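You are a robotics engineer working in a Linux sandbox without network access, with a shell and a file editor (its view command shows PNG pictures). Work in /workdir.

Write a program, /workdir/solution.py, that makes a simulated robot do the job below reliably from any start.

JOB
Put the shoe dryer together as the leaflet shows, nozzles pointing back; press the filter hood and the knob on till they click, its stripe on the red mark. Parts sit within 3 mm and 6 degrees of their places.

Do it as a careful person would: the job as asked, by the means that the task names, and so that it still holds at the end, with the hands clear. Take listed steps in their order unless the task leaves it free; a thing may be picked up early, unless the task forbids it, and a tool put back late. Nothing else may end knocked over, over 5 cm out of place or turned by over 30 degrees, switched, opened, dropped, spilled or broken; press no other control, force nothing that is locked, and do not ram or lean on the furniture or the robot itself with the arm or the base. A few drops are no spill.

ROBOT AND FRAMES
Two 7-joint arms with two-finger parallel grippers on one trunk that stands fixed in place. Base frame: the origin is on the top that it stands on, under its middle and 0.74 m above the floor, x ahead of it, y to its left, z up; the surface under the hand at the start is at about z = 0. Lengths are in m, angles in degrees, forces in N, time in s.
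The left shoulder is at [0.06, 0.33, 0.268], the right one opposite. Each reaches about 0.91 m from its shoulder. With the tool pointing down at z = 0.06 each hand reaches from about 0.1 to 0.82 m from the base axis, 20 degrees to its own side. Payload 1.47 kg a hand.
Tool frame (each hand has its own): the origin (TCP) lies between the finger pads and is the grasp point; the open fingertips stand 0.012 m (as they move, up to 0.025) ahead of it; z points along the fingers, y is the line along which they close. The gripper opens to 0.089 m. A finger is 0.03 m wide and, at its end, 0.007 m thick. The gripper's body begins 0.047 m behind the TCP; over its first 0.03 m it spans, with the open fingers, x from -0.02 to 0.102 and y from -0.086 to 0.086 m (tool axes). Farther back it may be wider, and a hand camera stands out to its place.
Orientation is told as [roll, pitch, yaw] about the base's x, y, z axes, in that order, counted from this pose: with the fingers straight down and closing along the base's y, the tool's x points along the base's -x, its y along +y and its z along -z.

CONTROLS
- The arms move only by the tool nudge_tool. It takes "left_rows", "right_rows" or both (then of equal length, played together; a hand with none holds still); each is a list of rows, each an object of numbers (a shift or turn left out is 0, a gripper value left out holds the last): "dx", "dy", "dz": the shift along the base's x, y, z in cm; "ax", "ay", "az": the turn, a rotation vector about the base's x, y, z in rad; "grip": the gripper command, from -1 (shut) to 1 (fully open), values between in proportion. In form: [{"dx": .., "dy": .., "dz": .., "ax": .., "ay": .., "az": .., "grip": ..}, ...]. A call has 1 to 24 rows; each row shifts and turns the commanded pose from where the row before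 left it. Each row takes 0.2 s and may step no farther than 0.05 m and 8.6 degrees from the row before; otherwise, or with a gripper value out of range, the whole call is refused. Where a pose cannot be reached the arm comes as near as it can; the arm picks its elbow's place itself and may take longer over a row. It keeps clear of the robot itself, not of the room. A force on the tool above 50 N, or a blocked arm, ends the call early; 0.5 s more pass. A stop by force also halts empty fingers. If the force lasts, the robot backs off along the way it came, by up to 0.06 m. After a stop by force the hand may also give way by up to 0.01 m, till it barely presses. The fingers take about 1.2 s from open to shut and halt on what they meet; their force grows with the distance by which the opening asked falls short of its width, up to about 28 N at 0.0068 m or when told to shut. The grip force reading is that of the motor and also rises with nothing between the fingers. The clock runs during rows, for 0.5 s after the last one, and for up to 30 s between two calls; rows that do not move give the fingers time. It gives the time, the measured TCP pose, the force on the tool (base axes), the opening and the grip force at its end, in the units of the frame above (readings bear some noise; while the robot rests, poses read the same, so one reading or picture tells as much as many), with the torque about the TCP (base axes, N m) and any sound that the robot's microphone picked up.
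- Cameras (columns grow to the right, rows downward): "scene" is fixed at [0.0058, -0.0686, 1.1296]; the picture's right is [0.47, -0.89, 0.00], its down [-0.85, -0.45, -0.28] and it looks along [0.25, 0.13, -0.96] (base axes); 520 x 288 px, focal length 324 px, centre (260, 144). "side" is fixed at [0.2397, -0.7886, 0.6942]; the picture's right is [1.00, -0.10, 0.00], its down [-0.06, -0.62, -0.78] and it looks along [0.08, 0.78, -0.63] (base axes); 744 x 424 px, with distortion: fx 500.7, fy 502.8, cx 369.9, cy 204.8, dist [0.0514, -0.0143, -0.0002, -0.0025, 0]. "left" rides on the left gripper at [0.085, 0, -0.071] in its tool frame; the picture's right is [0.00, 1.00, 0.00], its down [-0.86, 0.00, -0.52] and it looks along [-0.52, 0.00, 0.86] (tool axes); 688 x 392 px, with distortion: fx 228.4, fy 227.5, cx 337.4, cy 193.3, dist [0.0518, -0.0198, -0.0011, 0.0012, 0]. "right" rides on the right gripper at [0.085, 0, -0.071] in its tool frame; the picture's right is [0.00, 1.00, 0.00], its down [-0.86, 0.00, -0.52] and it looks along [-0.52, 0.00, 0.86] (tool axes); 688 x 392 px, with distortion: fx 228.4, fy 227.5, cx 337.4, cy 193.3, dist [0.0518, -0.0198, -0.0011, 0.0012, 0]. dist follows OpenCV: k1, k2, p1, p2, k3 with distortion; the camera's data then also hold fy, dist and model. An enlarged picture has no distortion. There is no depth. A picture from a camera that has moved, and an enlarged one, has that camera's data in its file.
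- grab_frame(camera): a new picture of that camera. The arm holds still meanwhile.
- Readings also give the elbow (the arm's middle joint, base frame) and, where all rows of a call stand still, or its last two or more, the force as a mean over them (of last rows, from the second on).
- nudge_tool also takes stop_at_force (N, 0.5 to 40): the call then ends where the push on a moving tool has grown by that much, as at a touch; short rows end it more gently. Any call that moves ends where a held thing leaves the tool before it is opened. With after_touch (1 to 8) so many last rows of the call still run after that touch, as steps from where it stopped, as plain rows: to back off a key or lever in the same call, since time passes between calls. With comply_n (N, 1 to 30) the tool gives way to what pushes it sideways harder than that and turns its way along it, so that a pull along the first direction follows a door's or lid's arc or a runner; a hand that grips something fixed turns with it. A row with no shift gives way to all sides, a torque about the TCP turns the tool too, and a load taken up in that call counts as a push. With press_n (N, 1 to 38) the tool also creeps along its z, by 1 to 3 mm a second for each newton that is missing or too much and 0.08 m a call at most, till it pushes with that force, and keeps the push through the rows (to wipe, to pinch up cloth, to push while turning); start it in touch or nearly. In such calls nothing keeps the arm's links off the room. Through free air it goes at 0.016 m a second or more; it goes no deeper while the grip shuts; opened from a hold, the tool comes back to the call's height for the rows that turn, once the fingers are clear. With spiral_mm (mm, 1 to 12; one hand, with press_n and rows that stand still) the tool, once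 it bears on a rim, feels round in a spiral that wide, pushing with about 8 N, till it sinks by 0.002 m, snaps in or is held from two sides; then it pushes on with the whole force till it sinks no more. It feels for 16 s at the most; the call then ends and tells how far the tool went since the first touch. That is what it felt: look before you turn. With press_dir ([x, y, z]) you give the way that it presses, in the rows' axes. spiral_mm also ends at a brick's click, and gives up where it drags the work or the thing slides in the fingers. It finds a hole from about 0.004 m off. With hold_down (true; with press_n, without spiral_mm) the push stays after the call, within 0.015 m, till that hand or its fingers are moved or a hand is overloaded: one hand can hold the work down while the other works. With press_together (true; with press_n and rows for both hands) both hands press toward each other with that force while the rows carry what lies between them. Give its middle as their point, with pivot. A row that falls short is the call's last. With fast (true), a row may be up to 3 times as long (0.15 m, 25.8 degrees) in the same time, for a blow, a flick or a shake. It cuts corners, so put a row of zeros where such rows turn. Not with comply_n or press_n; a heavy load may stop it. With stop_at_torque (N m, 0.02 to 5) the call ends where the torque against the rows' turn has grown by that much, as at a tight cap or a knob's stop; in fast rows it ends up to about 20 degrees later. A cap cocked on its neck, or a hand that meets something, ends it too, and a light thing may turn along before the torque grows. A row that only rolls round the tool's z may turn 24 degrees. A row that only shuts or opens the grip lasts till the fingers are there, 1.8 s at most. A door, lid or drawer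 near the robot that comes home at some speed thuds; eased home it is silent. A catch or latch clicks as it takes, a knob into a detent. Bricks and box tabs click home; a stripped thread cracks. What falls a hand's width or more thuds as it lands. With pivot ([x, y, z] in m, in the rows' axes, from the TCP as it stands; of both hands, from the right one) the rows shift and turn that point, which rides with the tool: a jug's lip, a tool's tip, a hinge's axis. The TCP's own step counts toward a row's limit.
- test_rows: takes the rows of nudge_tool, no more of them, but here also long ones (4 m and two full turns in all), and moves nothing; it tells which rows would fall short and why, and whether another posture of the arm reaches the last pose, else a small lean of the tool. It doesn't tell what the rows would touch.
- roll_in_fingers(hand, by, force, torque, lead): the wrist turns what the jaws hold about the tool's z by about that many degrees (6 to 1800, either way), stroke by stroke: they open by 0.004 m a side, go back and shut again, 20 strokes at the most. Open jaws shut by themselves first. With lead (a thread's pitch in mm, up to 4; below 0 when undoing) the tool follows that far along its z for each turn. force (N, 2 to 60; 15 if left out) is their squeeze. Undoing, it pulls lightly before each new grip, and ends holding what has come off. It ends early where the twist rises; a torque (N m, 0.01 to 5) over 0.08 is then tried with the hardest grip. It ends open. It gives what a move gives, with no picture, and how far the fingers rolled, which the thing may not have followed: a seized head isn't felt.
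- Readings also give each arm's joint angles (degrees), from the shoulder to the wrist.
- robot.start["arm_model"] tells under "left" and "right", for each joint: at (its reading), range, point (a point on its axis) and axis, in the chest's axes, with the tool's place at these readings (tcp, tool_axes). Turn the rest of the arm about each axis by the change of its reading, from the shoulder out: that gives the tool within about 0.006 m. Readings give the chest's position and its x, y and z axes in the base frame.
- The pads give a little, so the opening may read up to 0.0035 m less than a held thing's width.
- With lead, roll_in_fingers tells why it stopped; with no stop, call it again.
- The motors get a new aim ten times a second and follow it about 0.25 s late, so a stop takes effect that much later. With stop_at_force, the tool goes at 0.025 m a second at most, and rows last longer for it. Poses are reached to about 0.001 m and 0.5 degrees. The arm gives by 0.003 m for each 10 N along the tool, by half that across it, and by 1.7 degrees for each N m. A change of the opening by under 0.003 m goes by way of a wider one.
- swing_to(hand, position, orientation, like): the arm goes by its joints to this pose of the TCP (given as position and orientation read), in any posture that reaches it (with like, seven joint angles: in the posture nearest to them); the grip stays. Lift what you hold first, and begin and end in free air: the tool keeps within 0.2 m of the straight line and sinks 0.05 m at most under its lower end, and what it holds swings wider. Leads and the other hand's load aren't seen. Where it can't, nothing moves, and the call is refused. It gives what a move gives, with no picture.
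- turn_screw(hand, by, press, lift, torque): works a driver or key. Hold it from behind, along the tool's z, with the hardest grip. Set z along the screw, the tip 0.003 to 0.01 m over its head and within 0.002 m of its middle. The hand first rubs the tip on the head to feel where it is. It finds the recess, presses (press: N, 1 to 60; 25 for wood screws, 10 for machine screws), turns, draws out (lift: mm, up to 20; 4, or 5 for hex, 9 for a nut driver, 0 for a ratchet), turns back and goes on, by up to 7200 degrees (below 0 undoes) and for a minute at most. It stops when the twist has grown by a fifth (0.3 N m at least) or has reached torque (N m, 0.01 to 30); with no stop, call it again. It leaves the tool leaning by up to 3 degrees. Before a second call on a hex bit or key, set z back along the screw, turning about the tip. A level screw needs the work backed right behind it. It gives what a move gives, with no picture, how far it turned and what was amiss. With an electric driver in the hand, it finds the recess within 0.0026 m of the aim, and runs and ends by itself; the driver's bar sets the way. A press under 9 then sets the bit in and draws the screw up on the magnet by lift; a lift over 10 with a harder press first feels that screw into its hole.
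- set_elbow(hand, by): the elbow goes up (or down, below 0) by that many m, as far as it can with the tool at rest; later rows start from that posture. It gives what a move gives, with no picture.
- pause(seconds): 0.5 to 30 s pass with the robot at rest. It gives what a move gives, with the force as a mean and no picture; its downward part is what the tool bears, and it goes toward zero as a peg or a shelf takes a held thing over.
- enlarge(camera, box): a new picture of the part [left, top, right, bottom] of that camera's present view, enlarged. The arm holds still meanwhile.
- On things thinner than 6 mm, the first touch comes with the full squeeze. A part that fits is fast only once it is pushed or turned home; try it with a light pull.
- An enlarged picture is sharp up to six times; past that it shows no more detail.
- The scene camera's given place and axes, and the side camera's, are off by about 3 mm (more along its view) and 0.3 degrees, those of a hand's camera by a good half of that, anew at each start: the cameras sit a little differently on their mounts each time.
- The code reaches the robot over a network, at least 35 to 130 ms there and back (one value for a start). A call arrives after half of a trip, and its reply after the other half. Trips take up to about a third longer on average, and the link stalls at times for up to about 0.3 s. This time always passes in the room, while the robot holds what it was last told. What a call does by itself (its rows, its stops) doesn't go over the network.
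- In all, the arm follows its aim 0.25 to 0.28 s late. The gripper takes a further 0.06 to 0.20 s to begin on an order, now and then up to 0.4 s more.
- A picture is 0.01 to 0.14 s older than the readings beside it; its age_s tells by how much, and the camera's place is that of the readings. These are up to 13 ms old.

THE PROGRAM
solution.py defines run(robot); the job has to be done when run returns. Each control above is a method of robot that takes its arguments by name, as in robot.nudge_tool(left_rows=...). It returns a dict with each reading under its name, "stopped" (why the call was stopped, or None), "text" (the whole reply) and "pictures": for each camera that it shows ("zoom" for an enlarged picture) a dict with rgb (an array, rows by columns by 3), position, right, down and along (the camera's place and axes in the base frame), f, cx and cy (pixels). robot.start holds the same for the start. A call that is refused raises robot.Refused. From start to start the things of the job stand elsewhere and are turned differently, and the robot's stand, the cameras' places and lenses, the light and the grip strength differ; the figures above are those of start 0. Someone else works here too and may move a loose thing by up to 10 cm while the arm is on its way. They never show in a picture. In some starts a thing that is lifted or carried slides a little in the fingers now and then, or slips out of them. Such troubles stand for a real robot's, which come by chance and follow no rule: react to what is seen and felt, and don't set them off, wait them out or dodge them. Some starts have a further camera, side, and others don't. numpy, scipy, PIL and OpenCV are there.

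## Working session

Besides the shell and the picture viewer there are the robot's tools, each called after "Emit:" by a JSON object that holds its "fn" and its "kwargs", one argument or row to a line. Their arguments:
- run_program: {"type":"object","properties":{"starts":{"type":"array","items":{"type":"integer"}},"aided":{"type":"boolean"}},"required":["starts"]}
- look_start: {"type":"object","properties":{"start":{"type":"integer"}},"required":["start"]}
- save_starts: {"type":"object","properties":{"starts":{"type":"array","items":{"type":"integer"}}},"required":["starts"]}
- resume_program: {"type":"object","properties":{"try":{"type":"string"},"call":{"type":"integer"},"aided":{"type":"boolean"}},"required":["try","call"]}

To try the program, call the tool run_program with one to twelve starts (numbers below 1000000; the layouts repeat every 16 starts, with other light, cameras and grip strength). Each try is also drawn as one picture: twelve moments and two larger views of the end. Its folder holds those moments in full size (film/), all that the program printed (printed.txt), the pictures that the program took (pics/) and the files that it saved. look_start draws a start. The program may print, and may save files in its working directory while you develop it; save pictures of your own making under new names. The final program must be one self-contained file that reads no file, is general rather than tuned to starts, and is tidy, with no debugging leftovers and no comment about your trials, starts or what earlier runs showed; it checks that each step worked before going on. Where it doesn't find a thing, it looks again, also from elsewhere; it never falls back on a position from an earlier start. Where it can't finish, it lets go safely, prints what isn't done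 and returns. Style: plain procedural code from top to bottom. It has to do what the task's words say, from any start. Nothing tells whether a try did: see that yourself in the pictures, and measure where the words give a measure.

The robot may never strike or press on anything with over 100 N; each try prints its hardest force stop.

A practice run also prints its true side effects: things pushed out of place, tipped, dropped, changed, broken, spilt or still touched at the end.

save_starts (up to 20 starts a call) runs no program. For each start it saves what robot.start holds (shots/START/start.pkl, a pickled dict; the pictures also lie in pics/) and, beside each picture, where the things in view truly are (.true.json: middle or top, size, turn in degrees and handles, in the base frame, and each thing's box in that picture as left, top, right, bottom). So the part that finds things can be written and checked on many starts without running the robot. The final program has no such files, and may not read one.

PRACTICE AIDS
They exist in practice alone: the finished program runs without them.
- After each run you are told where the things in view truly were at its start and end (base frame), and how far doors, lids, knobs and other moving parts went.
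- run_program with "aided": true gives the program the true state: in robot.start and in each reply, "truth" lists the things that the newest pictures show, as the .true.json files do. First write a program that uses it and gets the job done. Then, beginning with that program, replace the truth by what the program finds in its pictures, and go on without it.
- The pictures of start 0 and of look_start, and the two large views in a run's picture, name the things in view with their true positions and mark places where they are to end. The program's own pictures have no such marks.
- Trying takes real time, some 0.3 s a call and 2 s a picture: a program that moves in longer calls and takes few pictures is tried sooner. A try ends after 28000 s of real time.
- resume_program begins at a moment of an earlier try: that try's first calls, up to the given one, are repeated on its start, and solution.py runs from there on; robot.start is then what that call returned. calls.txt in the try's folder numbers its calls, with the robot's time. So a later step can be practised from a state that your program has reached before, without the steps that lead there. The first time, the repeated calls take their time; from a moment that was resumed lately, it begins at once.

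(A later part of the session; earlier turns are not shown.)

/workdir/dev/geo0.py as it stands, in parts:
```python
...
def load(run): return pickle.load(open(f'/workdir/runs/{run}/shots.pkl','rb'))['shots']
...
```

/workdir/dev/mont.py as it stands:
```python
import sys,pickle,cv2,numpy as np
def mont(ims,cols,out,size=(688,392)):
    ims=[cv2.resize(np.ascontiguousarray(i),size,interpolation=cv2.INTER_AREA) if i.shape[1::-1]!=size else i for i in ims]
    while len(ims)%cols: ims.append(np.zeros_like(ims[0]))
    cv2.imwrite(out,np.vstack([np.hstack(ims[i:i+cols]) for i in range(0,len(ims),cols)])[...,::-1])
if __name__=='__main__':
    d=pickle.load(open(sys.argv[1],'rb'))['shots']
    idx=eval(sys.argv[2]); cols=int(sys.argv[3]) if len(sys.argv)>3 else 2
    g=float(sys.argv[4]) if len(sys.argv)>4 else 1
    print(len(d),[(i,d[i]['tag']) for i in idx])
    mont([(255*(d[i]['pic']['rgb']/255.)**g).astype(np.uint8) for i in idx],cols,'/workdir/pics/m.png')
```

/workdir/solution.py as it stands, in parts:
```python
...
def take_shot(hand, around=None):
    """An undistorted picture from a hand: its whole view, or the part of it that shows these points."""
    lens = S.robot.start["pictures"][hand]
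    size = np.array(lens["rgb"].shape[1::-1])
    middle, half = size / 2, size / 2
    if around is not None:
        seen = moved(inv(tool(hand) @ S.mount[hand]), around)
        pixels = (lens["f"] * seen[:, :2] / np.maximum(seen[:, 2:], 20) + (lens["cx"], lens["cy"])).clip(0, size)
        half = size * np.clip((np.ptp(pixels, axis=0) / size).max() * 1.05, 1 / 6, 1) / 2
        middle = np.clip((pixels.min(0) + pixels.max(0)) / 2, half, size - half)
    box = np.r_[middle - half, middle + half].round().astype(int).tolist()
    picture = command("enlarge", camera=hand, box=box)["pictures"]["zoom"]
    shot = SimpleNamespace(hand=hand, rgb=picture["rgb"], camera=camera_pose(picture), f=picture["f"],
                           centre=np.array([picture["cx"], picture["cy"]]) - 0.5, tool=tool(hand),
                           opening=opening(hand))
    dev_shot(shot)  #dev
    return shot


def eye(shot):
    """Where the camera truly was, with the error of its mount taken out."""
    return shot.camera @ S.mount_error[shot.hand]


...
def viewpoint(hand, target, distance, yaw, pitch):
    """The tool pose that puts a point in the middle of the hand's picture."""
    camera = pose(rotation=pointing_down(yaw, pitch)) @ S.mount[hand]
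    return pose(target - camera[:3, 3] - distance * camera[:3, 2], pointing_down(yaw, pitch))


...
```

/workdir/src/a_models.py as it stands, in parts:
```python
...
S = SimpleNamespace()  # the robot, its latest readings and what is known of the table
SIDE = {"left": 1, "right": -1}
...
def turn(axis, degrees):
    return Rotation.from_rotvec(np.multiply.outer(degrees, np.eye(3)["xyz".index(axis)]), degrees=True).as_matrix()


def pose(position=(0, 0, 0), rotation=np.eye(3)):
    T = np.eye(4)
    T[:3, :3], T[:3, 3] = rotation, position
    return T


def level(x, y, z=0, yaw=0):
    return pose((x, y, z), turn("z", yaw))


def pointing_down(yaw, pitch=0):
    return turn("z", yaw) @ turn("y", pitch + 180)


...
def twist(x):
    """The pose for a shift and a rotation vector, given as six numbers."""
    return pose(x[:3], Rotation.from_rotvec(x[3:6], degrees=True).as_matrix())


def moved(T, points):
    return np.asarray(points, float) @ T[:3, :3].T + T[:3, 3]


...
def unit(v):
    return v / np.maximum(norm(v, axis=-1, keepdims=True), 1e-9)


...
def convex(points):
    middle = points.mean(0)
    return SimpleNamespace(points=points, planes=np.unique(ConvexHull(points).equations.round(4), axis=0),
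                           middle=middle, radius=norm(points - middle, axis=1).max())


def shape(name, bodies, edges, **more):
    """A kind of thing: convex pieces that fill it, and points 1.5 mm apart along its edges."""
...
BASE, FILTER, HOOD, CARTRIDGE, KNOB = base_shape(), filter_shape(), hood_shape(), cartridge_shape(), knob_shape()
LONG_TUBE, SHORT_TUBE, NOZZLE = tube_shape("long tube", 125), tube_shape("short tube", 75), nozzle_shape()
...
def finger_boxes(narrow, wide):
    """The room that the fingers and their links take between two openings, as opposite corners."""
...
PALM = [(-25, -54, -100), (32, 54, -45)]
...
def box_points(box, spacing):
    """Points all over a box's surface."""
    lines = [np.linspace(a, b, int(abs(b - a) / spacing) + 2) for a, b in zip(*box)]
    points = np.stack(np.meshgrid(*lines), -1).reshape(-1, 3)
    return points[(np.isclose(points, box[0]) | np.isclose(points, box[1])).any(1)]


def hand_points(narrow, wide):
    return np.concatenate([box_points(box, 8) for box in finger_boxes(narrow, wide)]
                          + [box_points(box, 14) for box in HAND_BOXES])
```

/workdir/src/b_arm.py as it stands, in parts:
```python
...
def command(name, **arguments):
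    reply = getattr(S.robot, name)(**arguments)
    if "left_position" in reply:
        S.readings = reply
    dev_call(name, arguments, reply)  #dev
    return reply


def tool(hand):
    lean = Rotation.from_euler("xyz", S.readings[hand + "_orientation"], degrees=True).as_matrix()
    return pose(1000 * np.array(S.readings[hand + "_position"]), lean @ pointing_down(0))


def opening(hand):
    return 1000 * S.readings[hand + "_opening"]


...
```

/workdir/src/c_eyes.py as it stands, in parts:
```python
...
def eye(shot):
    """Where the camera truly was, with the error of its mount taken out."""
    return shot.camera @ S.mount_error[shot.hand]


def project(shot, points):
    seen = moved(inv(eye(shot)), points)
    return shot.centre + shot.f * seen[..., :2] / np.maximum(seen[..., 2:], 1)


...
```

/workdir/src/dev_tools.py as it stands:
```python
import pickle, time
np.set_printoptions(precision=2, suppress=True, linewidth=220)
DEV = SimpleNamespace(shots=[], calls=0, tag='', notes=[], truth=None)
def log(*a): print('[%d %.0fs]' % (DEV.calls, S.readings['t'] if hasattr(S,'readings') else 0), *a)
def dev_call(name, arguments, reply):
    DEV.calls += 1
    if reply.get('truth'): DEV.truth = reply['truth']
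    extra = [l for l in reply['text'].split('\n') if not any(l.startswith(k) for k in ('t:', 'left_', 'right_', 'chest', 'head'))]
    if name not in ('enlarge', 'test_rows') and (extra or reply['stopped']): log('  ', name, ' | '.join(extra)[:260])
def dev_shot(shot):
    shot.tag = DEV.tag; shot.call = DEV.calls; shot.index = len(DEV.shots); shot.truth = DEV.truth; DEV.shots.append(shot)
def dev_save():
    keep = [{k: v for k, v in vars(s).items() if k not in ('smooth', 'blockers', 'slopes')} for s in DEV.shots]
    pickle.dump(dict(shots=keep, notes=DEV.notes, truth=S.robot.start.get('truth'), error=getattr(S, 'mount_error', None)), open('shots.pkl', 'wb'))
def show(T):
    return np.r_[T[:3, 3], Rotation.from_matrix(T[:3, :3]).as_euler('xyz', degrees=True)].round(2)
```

View /workdir/runs/009_start17/film.png

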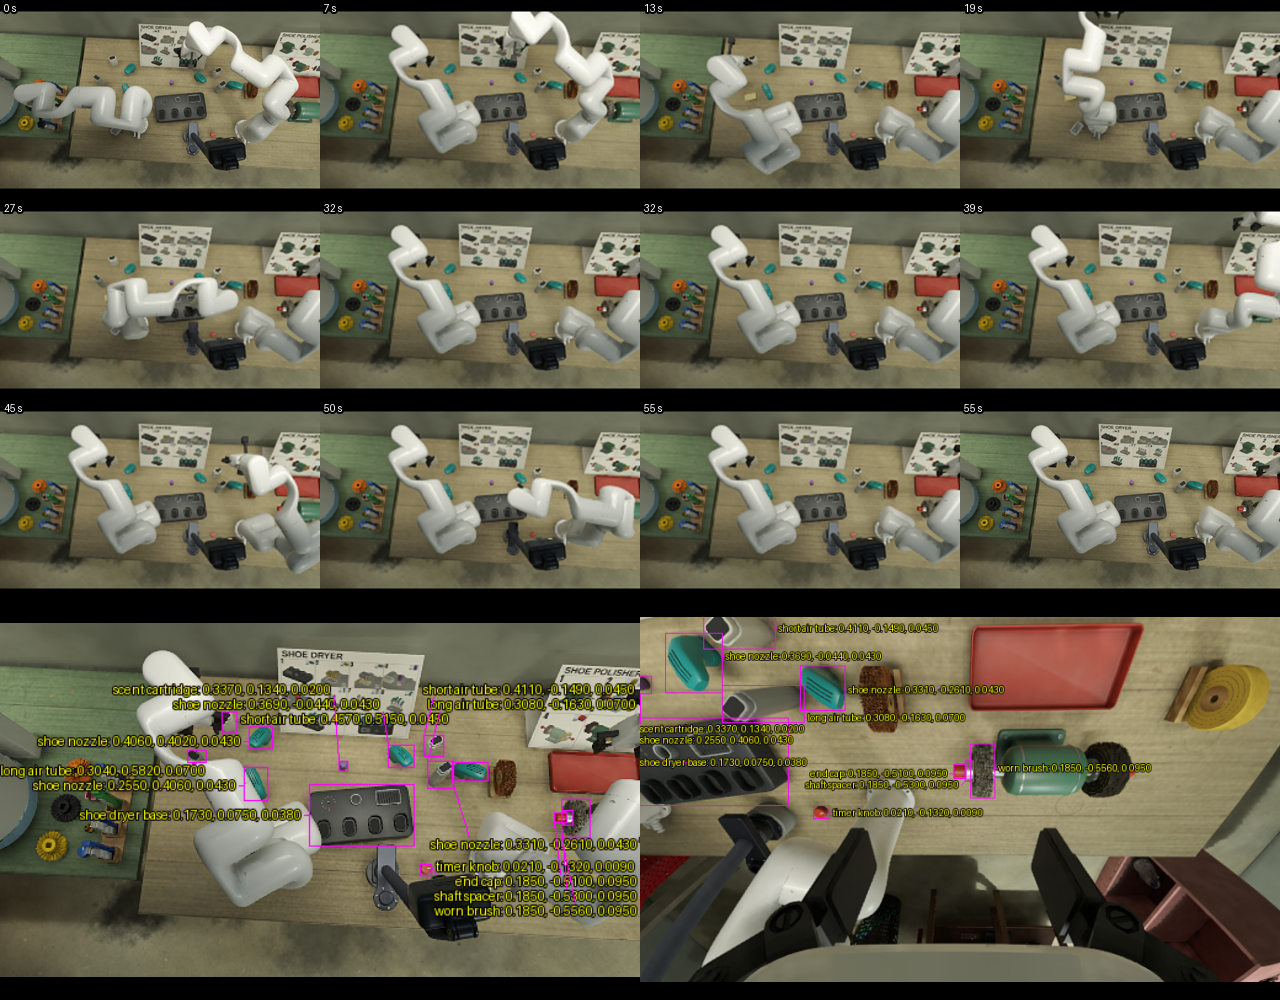

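```bash
cd /workdir; python - <<'E'
import json,glob
for k in range(16):
    T={}
    for f in glob.glob(f'shots/{k}/pics/*.true.json'):
        for t in json.load(open(f))['things']: T[t['name']+str(t['centre'])]=t
    print(k,[(t['name'][:8],t['centre'][:2],t['yaw']) for t in T.values() if t['name'] in('shoe dryer base','leaflet','end cap','lint filter','new brush')], 'maxx',max(t['centre'][0] for t in T.values() if t['name']!='leaflet'))
E
```

```text
0 [('shoe dry', [0.27, 0.039], 135.0), ('leaflet', [0.62, 0.091], -91.0)] maxx 0.636
1 [('shoe dry', [0.173, 0.075], 98.0), ('leaflet', [0.542, 0.135], -90.0)] maxx 0.457
2 [('shoe dry', [0.35, -0.005], -90.0), ('leaflet', [0.615, -0.001], -85.0)] maxx 0.52
3 [('shoe dry', [0.375, 0.022], -98.0), ('leaflet', [0.628, 0.077], -93.0), ('new brus', [0.41, -0.515], 0.0)] maxx 0.527
4 [('shoe dry', [0.38, -0.01], -86.0), ('leaflet', [0.629, 0.016], -90.0)] maxx 0.59
5 [('shoe dry', [0.338, -0.077], -91.0), ('leaflet', [0.639, -0.07], -91.0), ('new brus', [0.41, -0.615], 0.0)] maxx 0.542
6 [('shoe dry', [0.406, -0.074], -93.0), ('leaflet', [0.628, -0.101], -90.0), ('new brus', [0.41, -0.615], 0.0)] maxx 0.576
7 [('shoe dry', [0.34, 0.033], 173.0), ('leaflet', [0.629, 0.077], -92.0), ('new brus', [0.41, -0.465], 0.0)] maxx 0.598
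8 [('shoe dry', [0.358, 0.001], -92.0), ('leaflet', [0.642, 0.009], -91.0)] maxx 0.499
9 [('shoe dry', [0.35, 0.045], -90.0), ('leaflet', [0.639, 0.072], -89.0)] maxx 0.513
10 [('shoe dry', [0.335, -0.006], -79.0), ('new brus', [0.41, -0.515], 0.0), ('leaflet', [0.63, 0.037], -90.0)] maxx 0.544
11 [('shoe dry', [0.226, 0.06], 134.0), ('leaflet', [0.629, 0.11], -88.0), ('new brus', [0.41, -0.415], 0.0)] maxx 0.566
12 [('shoe dry', [0.343, 0.108], -15.0), ('leaflet', [0.637, 0.109], -92.0), ('new brus', [0.41, -0.415], 0.0)] maxx 0.576
13 [('shoe dry', [0.279, -0.035], -177.0), ('leaflet', [0.625, -0.115], -86.0), ('new brus', [0.41, -0.515], 0.0)] maxx 0.534
14 [('shoe dry', [0.35, -0.105], -90.0), ('leaflet', [0.642, -0.078], -91.0), ('new brus', [0.41, -0.615], 0.0)] maxx 0.577
15 [('shoe dry', [0.35, 0.095], -90.0), ('leaflet', [0.638, 0.118], -88.0), ('new brus', [0.41, -0.415], 0.0)] maxx 0.542
```

```bash
cd /workdir; cat > dev/lib.py <<'E'
import sys,pickle,re,time,glob
sys.path.insert(0,'/workdir/dev')
from mont import mont
def source(*files):
    return ''.join(open('/workdir/src/'+f).read() for f in files+('dev_tools.py',))
def load(run):
    from types import SimpleNamespace
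    d=pickle.load(open(glob.glob(f'/workdir/runs/{run}')[0]+'/shots.pkl','rb'))
    d['shots']=[SimpleNamespace(**s) for s in d['shots']]
    return d
def gam(im,g=0.7):
    import numpy as np
    return (255*(im/255.)**g).astype(np.uint8)
E
python - <<'E'
import sys; sys.path.insert(0,'dev')
from lib import *
exec(source('a_models.py','b_arm.py','c_eyes.py'))
S.mount_error={h:np.eye(4) for h in SIDE}
ims=[]
for k in range(16,24):
    d=load(f'009_start{k}'); sh=d['shots']
    ims+= [sh[0].rgb,sh[-2].rgb] if k<22 else []
    out=[]
    for s in (sh[0],sh[3],sh[-2]):
        g=np.stack(np.meshgrid(np.arange(100,500,5),np.arange(-450,450,5),[0]),-1).reshape(-1,3)
        uv=project(s,g).round().astype(int); ok=(uv>=0).all(1)&(uv<(688,389)).all(1)
        c=s.rgb[uv[ok,1],uv[ok,0]].astype(float)+1
        m=np.median(c,0); ch=np.log(c[:,[0,2]]/c[:,[1]])
        out.append((m.tolist(),np.median(ch,0).round(2).tolist(),(1.48*np.median(abs(ch-np.median(ch,0)),0)).round(3).tolist()))
    print(k,out)
mont(ims,3,'pics/m.png',(560,317))
E
```

```text
16 [([126.0, 126.0, 99.0], [0.01, -0.23], [0.019, 0.046]), ([127.0, 128.0, 101.0], [0.01, -0.22], [0.019, 0.052]), ([147.0, 142.0, 109.0], [0.03, -0.26], [0.017, 0.05])]
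17 [([170.0, 144.0, 101.0], [0.17, -0.35], [0.021, 0.059]), ([165.0, 140.0, 98.0], [0.17, -0.34], [0.023, 0.069]), ([172.0, 158.0, 116.0], [0.09, -0.3], [0.015, 0.045])]
18 [([137.0, 130.0, 102.0], [0.06, -0.24], [0.02, 0.037]), ([123.0, 118.0, 94.0], [0.05, -0.24], [0.022, 0.04]), ([124.0, 115.0, 89.0], [0.07, -0.25], [0.025, 0.057])]
19 [([116.0, 107.0, 83.0], [0.08, -0.26], [0.025, 0.03]), ([108.0, 101.0, 80.0], [0.08, -0.26], [0.024, 0.03]), ([108.0, 97.0, 75.0], [0.11, -0.28], [0.03, 0.042])]
20 [([154.0, 142.0, 105.0], [0.09, -0.28], [0.019, 0.052]), ([139.0, 129.0, 98.0], [0.09, -0.27], [0.026, 0.074]), ([154.0, 144.0, 111.0], [0.08, -0.25], [0.022, 0.071])]
21 [([125.0, 121.0, 93.0], [0.03, -0.25], [0.02, 0.045]), ([110.0, 108.0, 85.0], [0.03, -0.24], [0.017, 0.043]), ([128.0, 122.0, 95.0], [0.05, -0.24], [0.022, 0.063])]
22 [([150.0, 137.0, 101.0], [0.09, -0.29], [0.017, 0.039]), ([131.0, 122.0, 92.0], [0.09, -0.29], [0.018, 0.041]), ([135.0, 126.0, 97.0], [0.07, -0.26], [0.023, 0.054])]
23 [([125.0, 116.0, 90.0], [0.08, -0.26], [0.029, 0.037]), ([127.0, 119.0, 94.0], [0.08, -0.26], [0.029, 0.033]), ([107.0, 102.0, 80.0], [0.05, -0.26], [0.029, 0.039])]
```

View /workdir/pics/m.png

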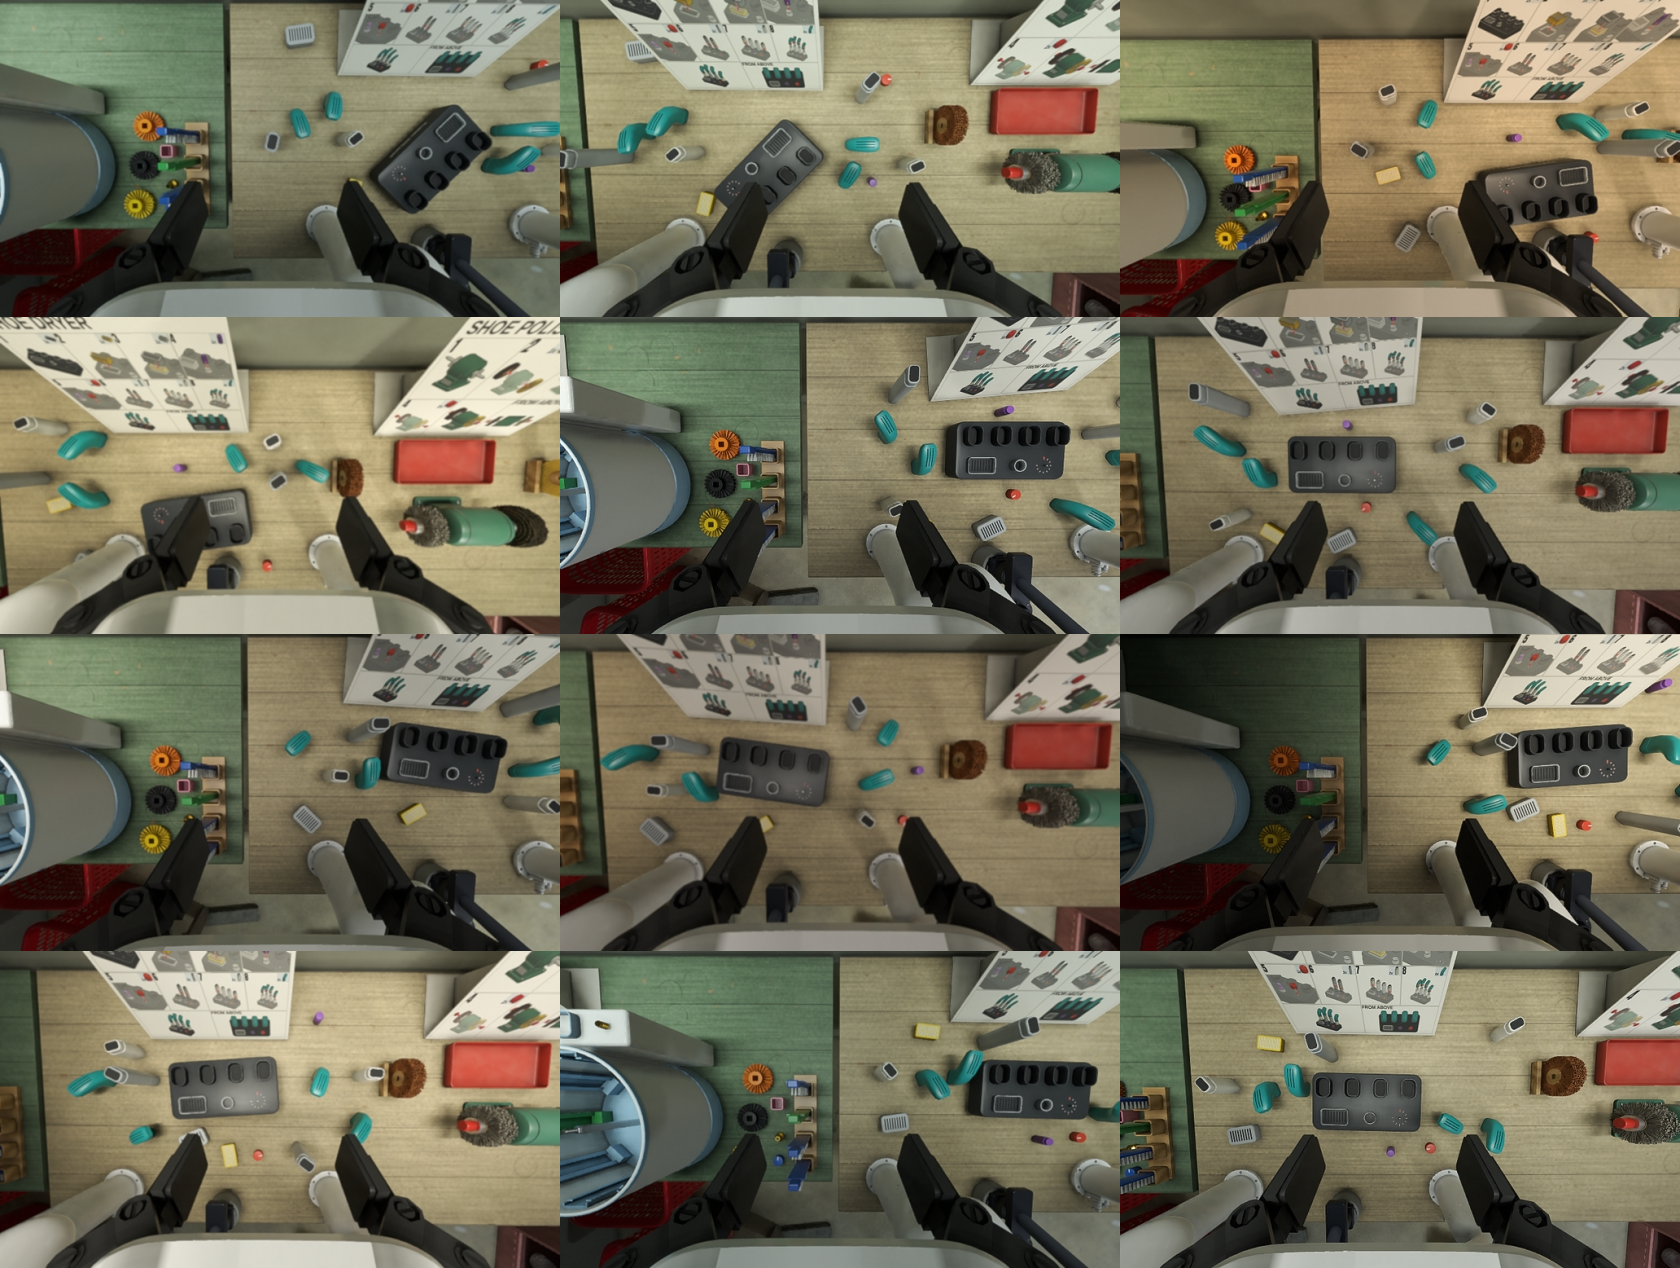

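```bash
cd /workdir; cat >> dev/lib.py <<'E'
def true_things(truth,g):
    import numpy as np
    K={'shoe dryer base':'BASE','short air tube':'SHORT_TUBE','long air tube':'LONG_TUBE','shoe nozzle':'NOZZLE','air filter':'FILTER','scent cartridge':'CARTRIDGE','filter hood':'HOOD','timer knob':'KNOB'}
    out=[]
    for t in truth:
        if t['name'] in K:
            k=g[K[t['name']]]; c=np.array(t['centre'])*1000
            out.append((k,g['level'](c[0],c[1],round(t['foot_top_z'][0]*1000),t['yaw'])@g['level'](0,-21 if k is g['NOZZLE'] else 0)))
    return out
E
python - <<'E'
import sys; sys.path.insert(0,'dev')
from lib import *
exec(source('a_models.py','b_arm.py','c_eyes.py'))
S.mount_error={h:np.eye(4) for h in SIDE}
C={}
for k in range(16,24):
    d=load(f'009_start{k}'); sh=d['shots']; TT=true_things(d['truth'],globals())
    for s in sh:
        g=np.stack(np.meshgrid(np.arange(100,500,5),np.arange(-450,450,5),[0]),-1).reshape(-1,3)
        uv=project(s,g).round().astype(int); ok=(uv>=0).all(1)&(uv<(688,389)).all(1)
        L=np.log(cv2.GaussianBlur(s.rgb.astype(np.float32),(0,0),0.8)+4); F=np.stack([L[...,0]-L[...,1],L[...,2]-L[...,1],L[...,1]],-1)
        m=np.median(F[uv[ok,1],uv[ok,0]],0); F-=m
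        for kind,T in TT+[(SimpleNamespace(name='wall',pieces=[SimpleNamespace(middle=(0,y,z)) for y in(-450,450) for z in(20,60)]),level(650 if k==17 else 750,0)),(SimpleNamespace(name='leaflet',pieces=[SimpleNamespace(middle=(0,y,z)) for y in(-20,20) for z in(60,)]),level(490 if k==17 else 580,d['truth'][0]['centre'][1]*1000))]:
            uv=project(s,moved(T,[p.middle for p in kind.pieces])).round().astype(int)
            for u,v in uv:
                if 100<u<588 and 0<v<220: C.setdefault(kind.name,[]).append(F[v,u])
for n,c in C.items(): print(n,len(c),np.percentile(c,[3,15,50,85,97],axis=0).T.round(2).tolist())
E
```

```text
base 427 [[-0.12, -0.1, -0.08, -0.07, -0.06], [0.17, 0.19, 0.21, 0.23, 0.25], [-1.19, -0.93, -0.79, -0.47, -0.14]]
short tube 224 [[-0.1, -0.09, -0.07, -0.04, -0.03], [0.04, 0.09, 0.18, 0.2, 0.22], [-0.95, -0.88, -0.72, 0.06, 0.26]]
nozzle 1017 [[-1.38, -1.28, -1.04, -0.55, -0.37], [0.1, 0.17, 0.2, 0.22, 0.23], [-0.52, -0.19, 0.03, 0.21, 0.34]]
long tube 240 [[-0.11, -0.09, -0.08, -0.06, -0.05], [0.07, 0.13, 0.19, 0.21, 0.23], [-0.93, -0.84, -0.69, -0.14, 0.06]]
filter hood 43 [[-0.11, -0.1, -0.09, -0.08, -0.08], [0.17, 0.2, 0.22, 0.23, 0.24], [-0.25, -0.13, 0.02, 0.12, 0.19]]
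leaflet 143 [[-0.12, -0.07, -0.06, -0.05, -0.05], [0.14, 0.15, 0.17, 0.18, 0.19], [-0.35, 0.13, 0.39, 0.46, 0.49]]
knob 36 [[0.07, 0.32, 0.56, 0.76, 0.84], [-0.03, 0.02, 0.06, 0.14, 0.15], [-0.71, -0.42, -0.25, 0.08, 0.18]]
wall 32 [[-0.09, -0.09, -0.08, -0.06, -0.06], [0.04, 0.05, 0.07, 0.12, 0.16], [-0.71, -0.58, -0.31, -0.1, 0.02]]
filter 25 [[-0.02, -0.02, -0.02, -0.02, -0.01], [-0.04, -0.03, -0.01, 0.01, 0.02], [0.29, 0.37, 0.42, 0.48, 0.52]]
cartridge 77 [[0.09, 0.14, 0.29, 0.35, 0.37], [0.48, 0.57, 0.71, 0.82, 0.86], [-1.08, -0.86, -0.27, -0.01, 0.17]]
```

```bash
cd /workdir/src
cat > c_eyes.py <<'E'
# ---------------------------------------------------------------- pictures

def camera_pose(picture):
    return pose(1000 * np.array(picture["position"]), np.c_[picture["right"], picture["down"], picture["along"]])


def take_shot(hand, around=None):
    """An undistorted picture from a hand: its whole view, or the part of it that shows these points."""
    lens = S.robot.start["pictures"][hand]
    size = np.array(lens["rgb"].shape[1::-1])
    middle, half = size / 2, size / 2
    if around is not None:
        seen = moved(inv(tool(hand) @ S.mount[hand]), around)
        pixels = (lens["f"] * seen[:, :2] / np.maximum(seen[:, 2:], 20) + (lens["cx"], lens["cy"])).clip(0, size)
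        half = size * np.clip((np.ptp(pixels, axis=0) / size).max() * 1.05, 1 / 6, 1) / 2
        middle = np.clip((pixels.min(0) + pixels.max(0)) / 2, half, size - half)
    box = np.r_[middle - half, middle + half].round().astype(int).tolist()
    picture = command("enlarge", camera=hand, box=box)["pictures"]["zoom"]
    shot = SimpleNamespace(hand=hand, rgb=picture["rgb"], camera=camera_pose(picture), f=picture["f"],
                           centre=np.array([picture["cx"], picture["cy"]]) - 0.5, tool=tool(hand),
                           fingers=finger_pieces(opening(hand)), smooth={})
    shot.opening = opening(hand); dev_shot(shot)  #dev
    return shot


def surroundings(T, kind, margin):
    """The corners of a box around a thing."""
    return moved(T, box_points((kind.corners.min(0) - margin, kind.corners.max(0) + margin), 1000))


def eye(shot):
    """Where the camera truly was, with the error of its mount taken out."""
    return shot.camera @ S.mount_error[shot.hand]


def project(shot, points):
    seen = moved(inv(eye(shot)), points)
    return shot.centre + shot.f * seen[..., :2] / np.maximum(seen[..., 2:], 1)


def colours_at(shot, pixels, blur):
    blur = round(4 * blur) / 4
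    if blur not in shot.smooth:
        shot.smooth[blur] = cv2.GaussianBlur(shot.rgb.astype(np.float32), (0, 0), blur)
    return cv2.remap(shot.smooth[blur], pixels.astype(np.float32), None, cv2.INTER_LINEAR, None, cv2.BORDER_REPLICATE)


def viewpoint(hand, target, distance, yaw, pitch):
    """The tool pose that puts a point in the middle of the hand's picture."""
    camera = pose(rotation=pointing_down(yaw, pitch)) @ S.mount[hand]
    return pose(target - camera[:3, 3] - distance * camera[:3, 2], pointing_down(yaw, pitch))


# ---------------------------------------------------------------- fitting a shape to pictures

def hidden(pieces, T, shot, points, margin):
    """Which points lie behind these convex pieces, grown by a margin and set at pose T."""
    start = moved(inv(T), eye(shot)[:3, 3])
    rays = moved(inv(T), points) - start
    result = np.zeros(len(points), bool)
    for piece in pieces:
        share = np.clip(rays @ (piece.middle - start) / (rays ** 2).sum(1), 0, 1)
        near = norm(start + share[:, None] * rays - piece.middle, axis=1) < piece.radius + margin
        if near.any():
            slope = rays[near] @ piece.planes[:, :3].T + 1e-9
            crossing = (margin - piece.planes @ np.r_[start, 1]) / slope
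            result[near] |= np.where(slope < 0, crossing, 0).max(1) < np.where(slope > 0, crossing, 1).min(1).clip(max=1)
    return result


def seen_edges(shot, kind, T, others):
    """The edge points of a thing that a picture shows, with their pixels and outward directions."""
    sight = moved(inv(T), eye(shot)[:3, 3]) - kind.points
    index = np.flatnonzero(((kind.front * sight).sum(1) > 0) & ((kind.back * sight).sum(1) < 0))
    points = moved(T, kind.points[index])
    pixels = project(shot, points)
    shown = ((pixels > 4) & (pixels < np.array(shot.rgb.shape[1::-1]) - 5)).all(1)
    for pieces, at, margin in [(shot.fingers, shot.tool, 1.5), (kind.pieces, T, -0.6)] + [
            (other.kind.pieces, other.pose, 1) for other in others]:
        shown[shown] = ~hidden(pieces, at, shot, points[shown], margin)
    index, points, pixels = index[shown], points[shown], pixels[shown]
    along = unit(project(shot, points + 0.1 * kind.tangents[index] @ T[:3, :3].T) - pixels)
    scale = shot.f / moved(inv(eye(shot)), points)[:, 2]
    return SimpleNamespace(count=len(index), points=points, pixels=pixels, along=along, scale=scale,
                           outward=along @ [[0, 1], [-1, 0]], colours=kind.colours[index])


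def likeness(shots, kind, T, others):
    """How well the pictures' edges run along a thing's edges, from about 0 to 1, and how many points tell."""
    marks = [np.zeros(0)]
    for shot in shots:
        edges = seen_edges(shot, kind, T, others)
        if edges.count:
            blur = max(0.75, 0.4 * np.median(edges.scale))
            steps = blur * np.stack([edges.outward, -edges.outward, edges.along, -edges.along], 1)
            around = colours_at(shot, edges.pixels[:, None] + steps, blur)
            across, along = around[:, 1] - around[:, 0], around[:, 3] - around[:, 2]
            a, b = (across * edges.colours).sum(1), (along * edges.colours).sum(1)
            a2, b2 = (across ** 2).mean(1), (along ** 2).mean(1)
            marks.append(np.where(edges.colours.any(1), a * abs(a) / (a * a + b * b + 30), (a2 - b2) / (a2 + b2 + 30)))
    marks = np.concatenate(marks)
    return marks.sum() / (len(marks) + 10), len(marks)


def edge_offsets(shot, edges, reach):
    """How far outward of each edge point the picture's edge lies, and how clear it is."""
    span = max(2.5, reach * np.median(edges.scale))
    step = max(0.75, span / 8)
    offsets = step * np.arange(-int(span / step) - 2, int(span / step) + 3)
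    line = colours_at(shot, edges.pixels[:, None] + offsets[:, None] * edges.outward[:, None], step)
    change = line[:, :-2] - line[:, 2:]
    strength = np.where(edges.colours.any(1)[:, None], (change * edges.colours[:, None]).sum(2), norm(change, axis=2) * 0.6)
    before, here, after = strength[:, :-2], strength[:, 1:-1], strength[:, 2:]
    peaks = np.where((here >= before) & (here > after) & (here > 0), here, 0)
    best = np.arange(edges.count), (np.sqrt(peaks) * np.exp(-(offsets[2:-2] / span) ** 2)).argmax(1)
    between = (before - after)[best] / np.minimum(2 * (before - 2 * here + after)[best], -1e-6)
    return (offsets[2:-2][best[1]] + step * between.clip(-1, 1)) / edges.scale, peaks[best] ** 2 / (peaks[best] ** 2 + 36)


def leverage(frame, points, directions):
    """How far points go along these directions for each mm and degree that a frame moves."""
    R = frame[:3, :3]
    return np.c_[directions @ R, np.radians(np.cross(points - frame[:3, 3], directions) @ R)]


STANDING = (30, 30, 0, 0, 0, 30)


def fit(shots, kind, T, others, reaches, freedom=STANDING, frame=None, calibrate=False):
    """Move a pose until the thing's edges lie on the pictures' edges, seeking them within each reach in turn.

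    freedom tells how far it may well be off, along and about the axes of the frame. With calibrate, the
    mount of the camera that took the pictures is put right as well.
    """
    frame = pose(T[:3, 3]) if frame is None else frame
    spread = np.r_[freedom, np.array([2, 2, 3, 0.3, 0.3, 0.3]) * calibrate]
    total = np.zeros(12)
    for reach in reaches:
        rows = [np.zeros((0, 15))]
        for shot in shots:
            edges = seen_edges(shot, kind, T, others)
            if edges.count:
                offset, clear = edge_offsets(shot, edges, reach)
                slant = -((edges.pixels - shot.centre) * edges.outward).sum(1) / shot.f
                directions = np.c_[edges.outward, slant] @ eye(shot)[:3, :3].T
                rows.append(np.c_[leverage(frame, edges.points, directions), -leverage(eye(shot), edges.points, directions),
                                  offset, clear, np.hypot(0.2, 0.3 / edges.scale)])
        rows = np.concatenate(rows)
        effect, (offset, clear, noise) = rows[:, :12] * spread, rows[:, 12:].T
        x = np.zeros(12)
        for tolerance in np.geomspace(reach / 2, reach / 6, 5):
            weight = 0.1 * clear / noise ** 2 / (1 + ((offset - effect @ x) / np.maximum(noise, tolerance)) ** 2)
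            x = np.linalg.solve((effect.T * weight) @ effect + np.eye(12), effect.T @ (weight * offset) - total)
        total += x
        T = frame @ twist((x * spread)[:6]) @ inv(frame) @ T
        if calibrate:
            S.mount_error[shots[0].hand] = S.mount_error[shots[0].hand] @ twist((x * spread)[6:])
    return T


def fit_standing(shots, kind, T, others, reach):
    """Fit a thing that rests on the table, whichever way it is turned."""
    T = fit(shots, kind, T, others, (reach, reach / 2))
    middle = pose(moved(T, kind.middle))
    turns = (0, 180) if kind is BASE else range(0, kind.symmetry, 12)
    T = max((middle @ level(0, 0, 0, yaw) @ inv(middle) @ T for yaw in turns),
            key=lambda turned: likeness(shots, kind, turned, others)[0])
    return fit(shots, kind, T, others, (reach / 2, 3, 2, 1.5))


E
python - <<'E'
s=open('a_models.py').read()
s=s.replace('''def hand_points(narrow''','''def finger_pieces(width):
    return [convex(box_points(box, 1000)) for box in finger_boxes(width, width) + [PALM]]


def hand_points(narrow''')
open('a_models.py','w').write(s)
E
cat > d_search.py <<'E'
# ---------------------------------------------------------------- searching the table

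MAP_CORNER, MAP_SIZE = np.array([-200, -900]), np.array([1200, 1800])
TALLEST = 280


def map_shape(cell):
    return tuple(MAP_SIZE[::-1] // cell)


def from_above(shot, image, z, cell, outside=0):
    """What an image of a shot holds for each cell of a map at height z."""
    plane = np.array([[cell, 0, MAP_CORNER[0]], [0, cell, MAP_CORNER[1]], [0, 0, z], [0, 0, 1]])
    lens = np.array([[shot.f, 0, shot.centre[0]], [0, shot.f, shot.centre[1]], [0, 0, 1]])
    return cv2.warpPerspective(image.astype(np.float32), lens @ (inv(eye(shot)) @ plane)[:3], map_shape(cell)[::-1],
                               flags=cv2.INTER_NEAREST | cv2.WARP_INVERSE_MAP, borderValue=outside)


def paint(image, points, value):
    """Raise an image to this value within the convex outline of the points."""
    hull = cv2.convexHull(points.round().clip(-5000, 5000).astype(np.int32))
    x, y, width, height = cv2.boundingRect(hull)
    window = image[max(y, 0):max(y + height, 0), max(x, 0):max(x + width, 0)]
    if window.size:
        inside = cv2.fillConvexPoly(np.zeros(window.shape, np.uint8), hull - (max(x, 0), max(y, 0)), 1) > 0
        window[inside] = np.maximum(window[inside], value)


def sort_colours(shot):
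    """Note which pixels of a wide picture pass the hand, show the table, or have the colour of each kind of part."""
    height, width = shot.rgb.shape[:2]
    rays = (np.mgrid[1.5:width:4, 1.5:height:4].T - shot.centre) / shot.f
    ends = moved(eye(shot), 200 * np.c_[rays.reshape(-1, 2), np.ones(rays.size // 2)])
    passing = ~hidden(shot.fingers, shot.tool, shot, ends, 3).reshape(rays.shape[:2])
    shot.free = np.kron(passing, np.ones((4, 4), bool))[:height, :width]
    smooth = cv2.GaussianBlur(shot.rgb, (0, 0), 0.8)
    logs = np.log(smooth + np.float32(4))
    tint = np.dstack([logs[..., 0] - logs[..., 1], logs[..., 2] - logs[..., 1], logs[..., 1]])
    u, v = project(shot, np.mgrid[80:500:6, -450:450:6, 0:1].reshape(3, -1).T).astype(int).T
    inside = (u >= 0) & (u < width) & (v >= 0) & (v < height)
    samples = tint[v[inside], u[inside]][shot.free[v[inside], u[inside]]]
    samples = samples[samples[:, 1] < np.percentile(samples[:, 1], 60)]
    red, blue, bright = (tint - np.median(samples, 0)).transpose(2, 0, 1)
    spot = logs[..., 1] - np.log(cv2.medianBlur(smooth[..., 1].copy(), 61) + np.float32(4))

    def ramp(value, none, full):
        return np.clip((value - none) / (full - none), 0, 1)

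    shot.table = shot.free & (abs(red - 0.01) < 0.055) & (abs(blue + 0.02) < 0.12) & (bright > -1.1)
    grey = ramp(red, -0.3, -0.2) * ramp(red, 0.02, -0.03) * ramp(blue, 0.05, 0.13)
    yellow = ramp(abs(red - 0.02), 0.16, 0.08) * ramp(blue, 0.14, 0.07) * ramp(np.maximum(spot, -blue), 0.08, 0.22)
    shot.hues = {"base": grey * ramp(bright, 0.1, -0.3), "filter": yellow, "filter hood": grey * ramp(bright, -1, -0.6),
                 "cartridge": ramp(blue, 0.3, 0.45) * ramp(red, -0.05, 0.05), "knob": ramp(red, 0.12, 0.3) * ramp(blue, 0.4, 0.3),
                 "long tube": grey, "short tube": grey, "nozzle": ramp(red, -0.2, -0.4) * ramp(blue, 0, 0.1)}


def guesses(shots, kind, rest, count, region):
    """Poses on the table where all pictures show a thing's colour inside it and another colour around it.

    rest is how the thing lies; region tells which cells of a 4 mm map come into question.
    """
    corners = moved(rest, kind.corners)
    radius = int(norm(corners[:, :2], axis=1).max() / 4) + 6
    heights = corners[:, 2].max() * np.array([0.2, 0.5, 0.8])
    layers = []
    for z in heights:
        votes = sum(from_above(shot, shot.hues[kind.name] * shot.free, z, 4) for shot in shots)
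        layers.append((votes / (sum(from_above(shot, shot.free, z, 4) for shot in shots) + 0.3)) ** 2)
    grid = 4 * np.mgrid[-radius:radius + 1, -radius:radius + 1].T.reshape(-1, 2)
    yaws = np.arange(0, kind.symmetry if rest[2, 2] > 0.99 else 360, 6 if kind is BASE else 20)
    matches = np.zeros((len(yaws),) + map_shape(4), np.float32)
    for match, yaw in zip(matches, yaws):
        for layer, z in zip(layers, heights):
            points = moved(inv(level(0, 0, 0, yaw) @ rest), np.c_[grid, np.full(len(grid), z)])
            gap = np.min([(points @ p.planes[:, :3].T + p.planes[:, 3]).max(1) for p in kind.pieces], 0)
            within, around = gap < 0.5, (gap > 6) & (gap < 20)
            pattern = within / max(within.sum(), 1) - around / max(around.sum(), 1)
            match += cv2.filter2D(layer, -1, pattern.reshape(2 * radius + 1, -1)) / 3
    best, found = matches.max(0) * region, []
    while len(found) < count and best.max() > 0.1:
        row, column = np.unravel_index(best.argmax(), best.shape)
        found.append(level(*(MAP_CORNER + (4 * column, 4 * row)), 0, yaws[matches[:, row, column].argmax()]) @ rest)
        DEV.match = getattr(DEV, 'match', []) + [best.max()]  #dev
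        cv2.circle(best, (int(column), int(row)), max(8, radius // 2), 0, -1)
    return found


def far_edge(shots):
    """The x at which the table ends and the wall begins."""
    votes = sum(from_above(shot, shot.table, 0, 4) for shot in shots)
    table = votes > 0.4 * sum(from_above(shot, shot.free, 0, 4) for shot in shots)
    share = table[(-600 - MAP_CORNER[1]) // 4:(600 - MAP_CORNER[1]) // 4].mean(0)
    x = MAP_CORNER[0] + 4 * np.arange(len(share))
    return x[(x > 400) & ((share < 0.05) | (x == x[-1]))][0]


def clutter_map(shots, things):
    """A 2 mm map of how high anything else may stand: the room that no line of sight to the table crosses."""
    heights = np.arange(0, TALLEST, 10)
    clear = np.zeros((len(heights),) + map_shape(4), bool)
    for shot in shots:
        known = np.zeros(shot.table.shape, np.float32)
        for thing in things:
            for piece in thing.kind.pieces:
                points = moved(thing.pose, piece.points)
                paint(known, project(shot, points), points[:, 2].max())
        known = cv2.dilate(known, np.ones((7, 7)))
        table = cv2.erode(cv2.medianBlur(shot.table.astype(np.uint8), 3), np.ones((3, 3))) > 0
        ends = np.where(table, 0, np.where((known > 0) & shot.free, known, np.inf))
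        for layer, z in zip(clear, heights):
            layer |= from_above(shot, ends, z, 4, np.inf) <= z
    clutter = np.where(clear, 0, heights[:, None, None] + 10).max(0).astype(np.float32)
    clutter = cv2.resize(clutter, map_shape(2)[::-1], interpolation=cv2.INTER_NEAREST)
    clutter[cv2.dilate(height_map(things), np.ones((15, 15))) > 0] = 0
    return cv2.morphologyEx(clutter, cv2.MORPH_OPEN, np.ones((9, 9)))


def height_map(things):
    """A 2 mm map of how high these things stand."""
    heights = np.zeros(map_shape(2), np.float32)
    for thing in things:
        for piece in thing.kind.pieces:
            points = moved(thing.pose, piece.points)
            paint(heights, (points[:, :2] - MAP_CORNER) / 2, points[:, 2].max())
    return heights


E
cd ..; cat >> dev/lib.py <<'E'
def revive(shots,g):
    for s in shots: s.smooth={}; s.fingers=g['finger_pieces'](s.opening)
    return shots
def err(kind,T,TT,g):
    import numpy as np
    best=None
    for k,U in TT:
        if k is kind:
            d,w=g['apart'](U,T); a=(w[2]+kind.symmetry/2)%kind.symmetry-kind.symmetry/2
            e=(round(float(np.hypot(*d[:2])),1),round(float(a),1))
            if best is None or e[0]<best[0]: best=e
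    return best
E
sed -i "s/if k not in ('smooth', 'blockers', 'slopes')/if k not in ('smooth', 'fingers', 'hues', 'table', 'free')/" src/dev_tools.py
cat > dev/t_search.py <<'E'
from lib import *
exec(source('a_models.py','b_arm.py','c_eyes.py','d_search.py'))
S.mount_error={h:np.eye(4) for h in SIDE}
ims=[]
for k in map(int,sys.argv[1:]):
    t0=time.time()
    d=load(f'009_start{k}'); sh=revive(d['shots'],globals()); TT=true_things(d['truth'],globals())
    for s in sh: sort_colours(s)
    wall=far_edge(sh); print('start',k,'wall',wall,round(time.time()-t0,1))
    region=np.zeros(map_shape(4)); region[(900-680)//4:(900+680)//4,(200-60)//4:(200+wall)//4]=1
    things=[]
    for kind,n in ((BASE,1),(NOZZLE,4),(LONG_TUBE,2),(SHORT_TUBE,2),(HOOD,1),(FILTER,1),(CARTRIDGE,1),(KNOB,1)):
        DEV.match=[]; G=guesses(sh,kind,np.eye(4),n+2,region); out=[]; t1=time.time()
        for T,m in zip(G,DEV.match):
            e0=err(kind,T,TT,globals())
            near=sorted(sh,key=lambda s:-seen_edges(s,kind,T,things).count/norm(s.camera[:3,3]-T[:3,3])**2)[:4]
            T=fit_standing(near,kind,T,things,12); l=likeness(near,kind,T,things)[0]; e=err(kind,T,TT,globals())
            out.append((l,T,'%.2f/%.2f'%(m,l)+(str(e0)+str(e) if e[0]<20 else 'X')))
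        print('  ',kind.name,' '.join(o[2] for o in out).replace(', ',','),round(time.time()-t1,1))
        for l,T,_ in sorted(out,key=lambda o:-o[0])[:n]:
            things.append(SimpleNamespace(kind=kind,pose=T)); region*=cv2.resize(height_map(things[-1:]),map_shape(4)[::-1])==0
    C=clutter_map(sh,things); H=height_map(things)
    ims.append(np.dstack([C*0.9,H*1.8,C*0.5]).clip(0,255).astype(np.uint8).transpose(1,0,2)[::-1,::-1]); print(round(time.time()-t0,1))
mont(ims,2,'/workdir/pics/m.png',(750,500))
E
cd dev; python t_search.py 16 17 19 21
```

```text
Traceback (most recent call last):
  File "/workdir/dev/t_search.py", line 8, in <module>
    for s in sh: sort_colours(s)
                 ~~~~~~~~~~~~^^^
  File "<string>", line 585, in sort_colours
ValueError: operands could not be broadcast together with shapes (388,688) (389,688) 
```

```bash
cd /workdir/dev; sed -i 's/np.mgrid\[1.5:width:4, 1.5:height:4\].T - shot.centre/np.mgrid[:width:4, :height:4].T + 1.5 - shot.centre/' ../src/d_search.py; python t_search.py 16 17 19 21
```

```text
start 16 wall 748 0.3
   base 0.62/0.73(2.2,-3.0)(1.4,-0.0) 0.39/0.17X 0.37/0.18X 0.6
   nozzle 0.72/0.62(5.7,-4.0)(2.8,0.3) 0.71/0.69(4.3,-1.0)(2.7,0.7) 0.71/0.69(2.5,3.0)(1.4,0.2) 0.68/0.63(1.9,-5.0)(1.5,1.5) 0.43/0.72(52.0,179.0)(2.9,-1.4) 0.36/0.62(45.3,115.0)(1.6,1.7) 2.1
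   long tube 0.60/0.66(3.6,-37.0)(1.5,-8.6) 0.54/0.68(2.2,-7.0)(1.3,-1.0) 0.36/0.19X 0.30/0.27X 1.1
   short tube 0.43/0.54(1.4,1.0)(3.4,0.6) 0.41/0.22X 0.39/0.25X 0.39/0.16X 1.1
   filter hood 0.71/0.72(4.0,2.0)(1.7,-0.4) 0.56/0.07X 0.55/0.09X 1.2
   filter 0.74/0.25(5.1,-4.0)(3.3,1.4) 0.53/0.05X 0.37/0.07X 1.3
   cartridge 0.36/0.77(2.0,-1.0)(2.3,0.4) 0.1
   knob 0.64/0.83(4.1,-159.0)(2.1,8.4) 0.53/0.09X 0.49/0.26X 0.9
13.3
start 17 wall 648 0.2
   base 0.64/0.72(1.4,-2.0)(1.8,0.2) 0.40/0.19X 0.39/0.26X 0.6
   nozzle 0.73/0.61(4.4,-5.0)(0.7,0.4) 0.71/0.69(1.2,-4.0)(0.6,-1.1) 0.68/0.59(3.2,0.0)(1.6,-0.3) 0.60/0.56(1.8,8.0)(3.4,0.2) 0.37/0.70(45.8,156.0)(0.5,-0.7) 0.37/0.57(52.3,-172.0)(4.1,-0.0) 2.2
   long tube 0.61/0.67(5.0,3.0)(2.8,0.4) 0.49/0.28X 0.49/0.64(7.2,32.0)(0.8,0.1) 0.39/0.22X 1.1
   short tube 0.64/0.64(1.4,-22.0)(2.6,6.3) 0.47/0.53(3.2,12.0)(1.2,-0.8) 0.37/0.21X 0.35/0.20X 1.2
   filter hood 0.52/0.09X 0.51/0.09X 0.49/0.05X 1.3
   filter 0.52/0.24(4.5,-6.0)(0.4,-0.5) 0.50/0.04X 0.48/0.04X 1.4
   cartridge 0.63/0.73(3.6,12.0)(0.8,-6.3) 0.1
   knob 0.70/0.77(5.0,-174.0)(2.0,11.8) 0.48/0.28X 0.46/0.30X 1.0
14.0
start 19 wall 752 0.3
   base 0.63/0.51(2.2,2.0)(2.3,0.1) 0.40/0.24X 0.40/0.16X 0.7
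   nozzle 0.72/0.52(3.2,-5.0)(1.7,-1.4) 0.71/0.49(2.7,-0.0)(1.8,0.2) 0.70/0.58(1.4,-3.0)(2.2,-0.8) 0.55/0.55(4.1,5.0)(0.8,-0.9) 0.46/0.58(46.1,157.0)(2.2,-0.9) 0.43/0.58(47.9,155.0)(2.1,-1.0) 2.4
   long tube 0.69/0.56(3.0,-1.0)(3.7,4.3) 0.66/0.53(4.1,17.0)(3.1,0.8) 0.36/0.20X 0.32/0.18X 1.3
   short tube 0.45/0.53(4.1,5.0)(2.9,1.2) 0.40/0.22X 0.39/0.18X 0.36/0.17X 1.3
   filter hood 0.81/0.46(2.2,-6.0)(2.0,0.2) 0.62/0.08X 0.54/0.10X 1.3
   filter 0.84/0.21(1.4,-1.0)(2.3,-0.6) 0.37/0.06X 0.34/0.06X 1.5
   cartridge 0.57/0.74(4.1,-12.0)(0.4,-2.5) 0.1
   knob 0.62/0.76(1.4,-65.0)(1.1,1.0) 0.44/0.04X 0.41/0.07X 1.0
14.5
start 21 wall 748 0.3
   base 0.61/0.57(3.6,1.0)(1.0,-0.4) 0.40/0.24X 0.38/0.18X 0.7
   nozzle 0.76/0.70(3.3,8.0)(1.5,0.4) 0.70/0.70(2.1,-2.0)(2.6,0.7) 0.66/0.77(3.5,-8.0)(1.1,-0.4) 0.61/0.59(2.9,10.0)(2.3,0.8) 0.33/0.65(47.8,-162.0)(0.9,0.0) 0.30/0.70(46.8,148.0)(1.5,0.4) 2.5
   long tube 0.53/0.57(1.4,-6.0)(1.1,-0.1) 0.47/0.50(5.1,4.0)(1.7,-1.2) 0.43/0.14X 0.39/0.25X 1.3
   short tube 0.54/0.56(3.6,10.0)(1.1,-3.6) 0.51/0.71(4.5,11.0)(2.1,1.0) 0.44/0.15X 0.37/0.21X 1.2
   filter hood 0.87/0.75(2.2,2.0)(1.2,-0.1) 0.56/0.08X 0.52/0.07X 1.3
   filter 0.80/0.26(3.2,-3.0)(2.9,-0.7) 0.39/0.09X 0.31/0.09X 1.4
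   cartridge 0.57/0.76(1.4,-5.0)(1.3,2.5) 0.11/0.23X 0.2
   knob 0.85/0.81(2.0,16.0)(2.3,-3.9) 0.50/0.08X 0.47/0.11X 1.0
14.8
```

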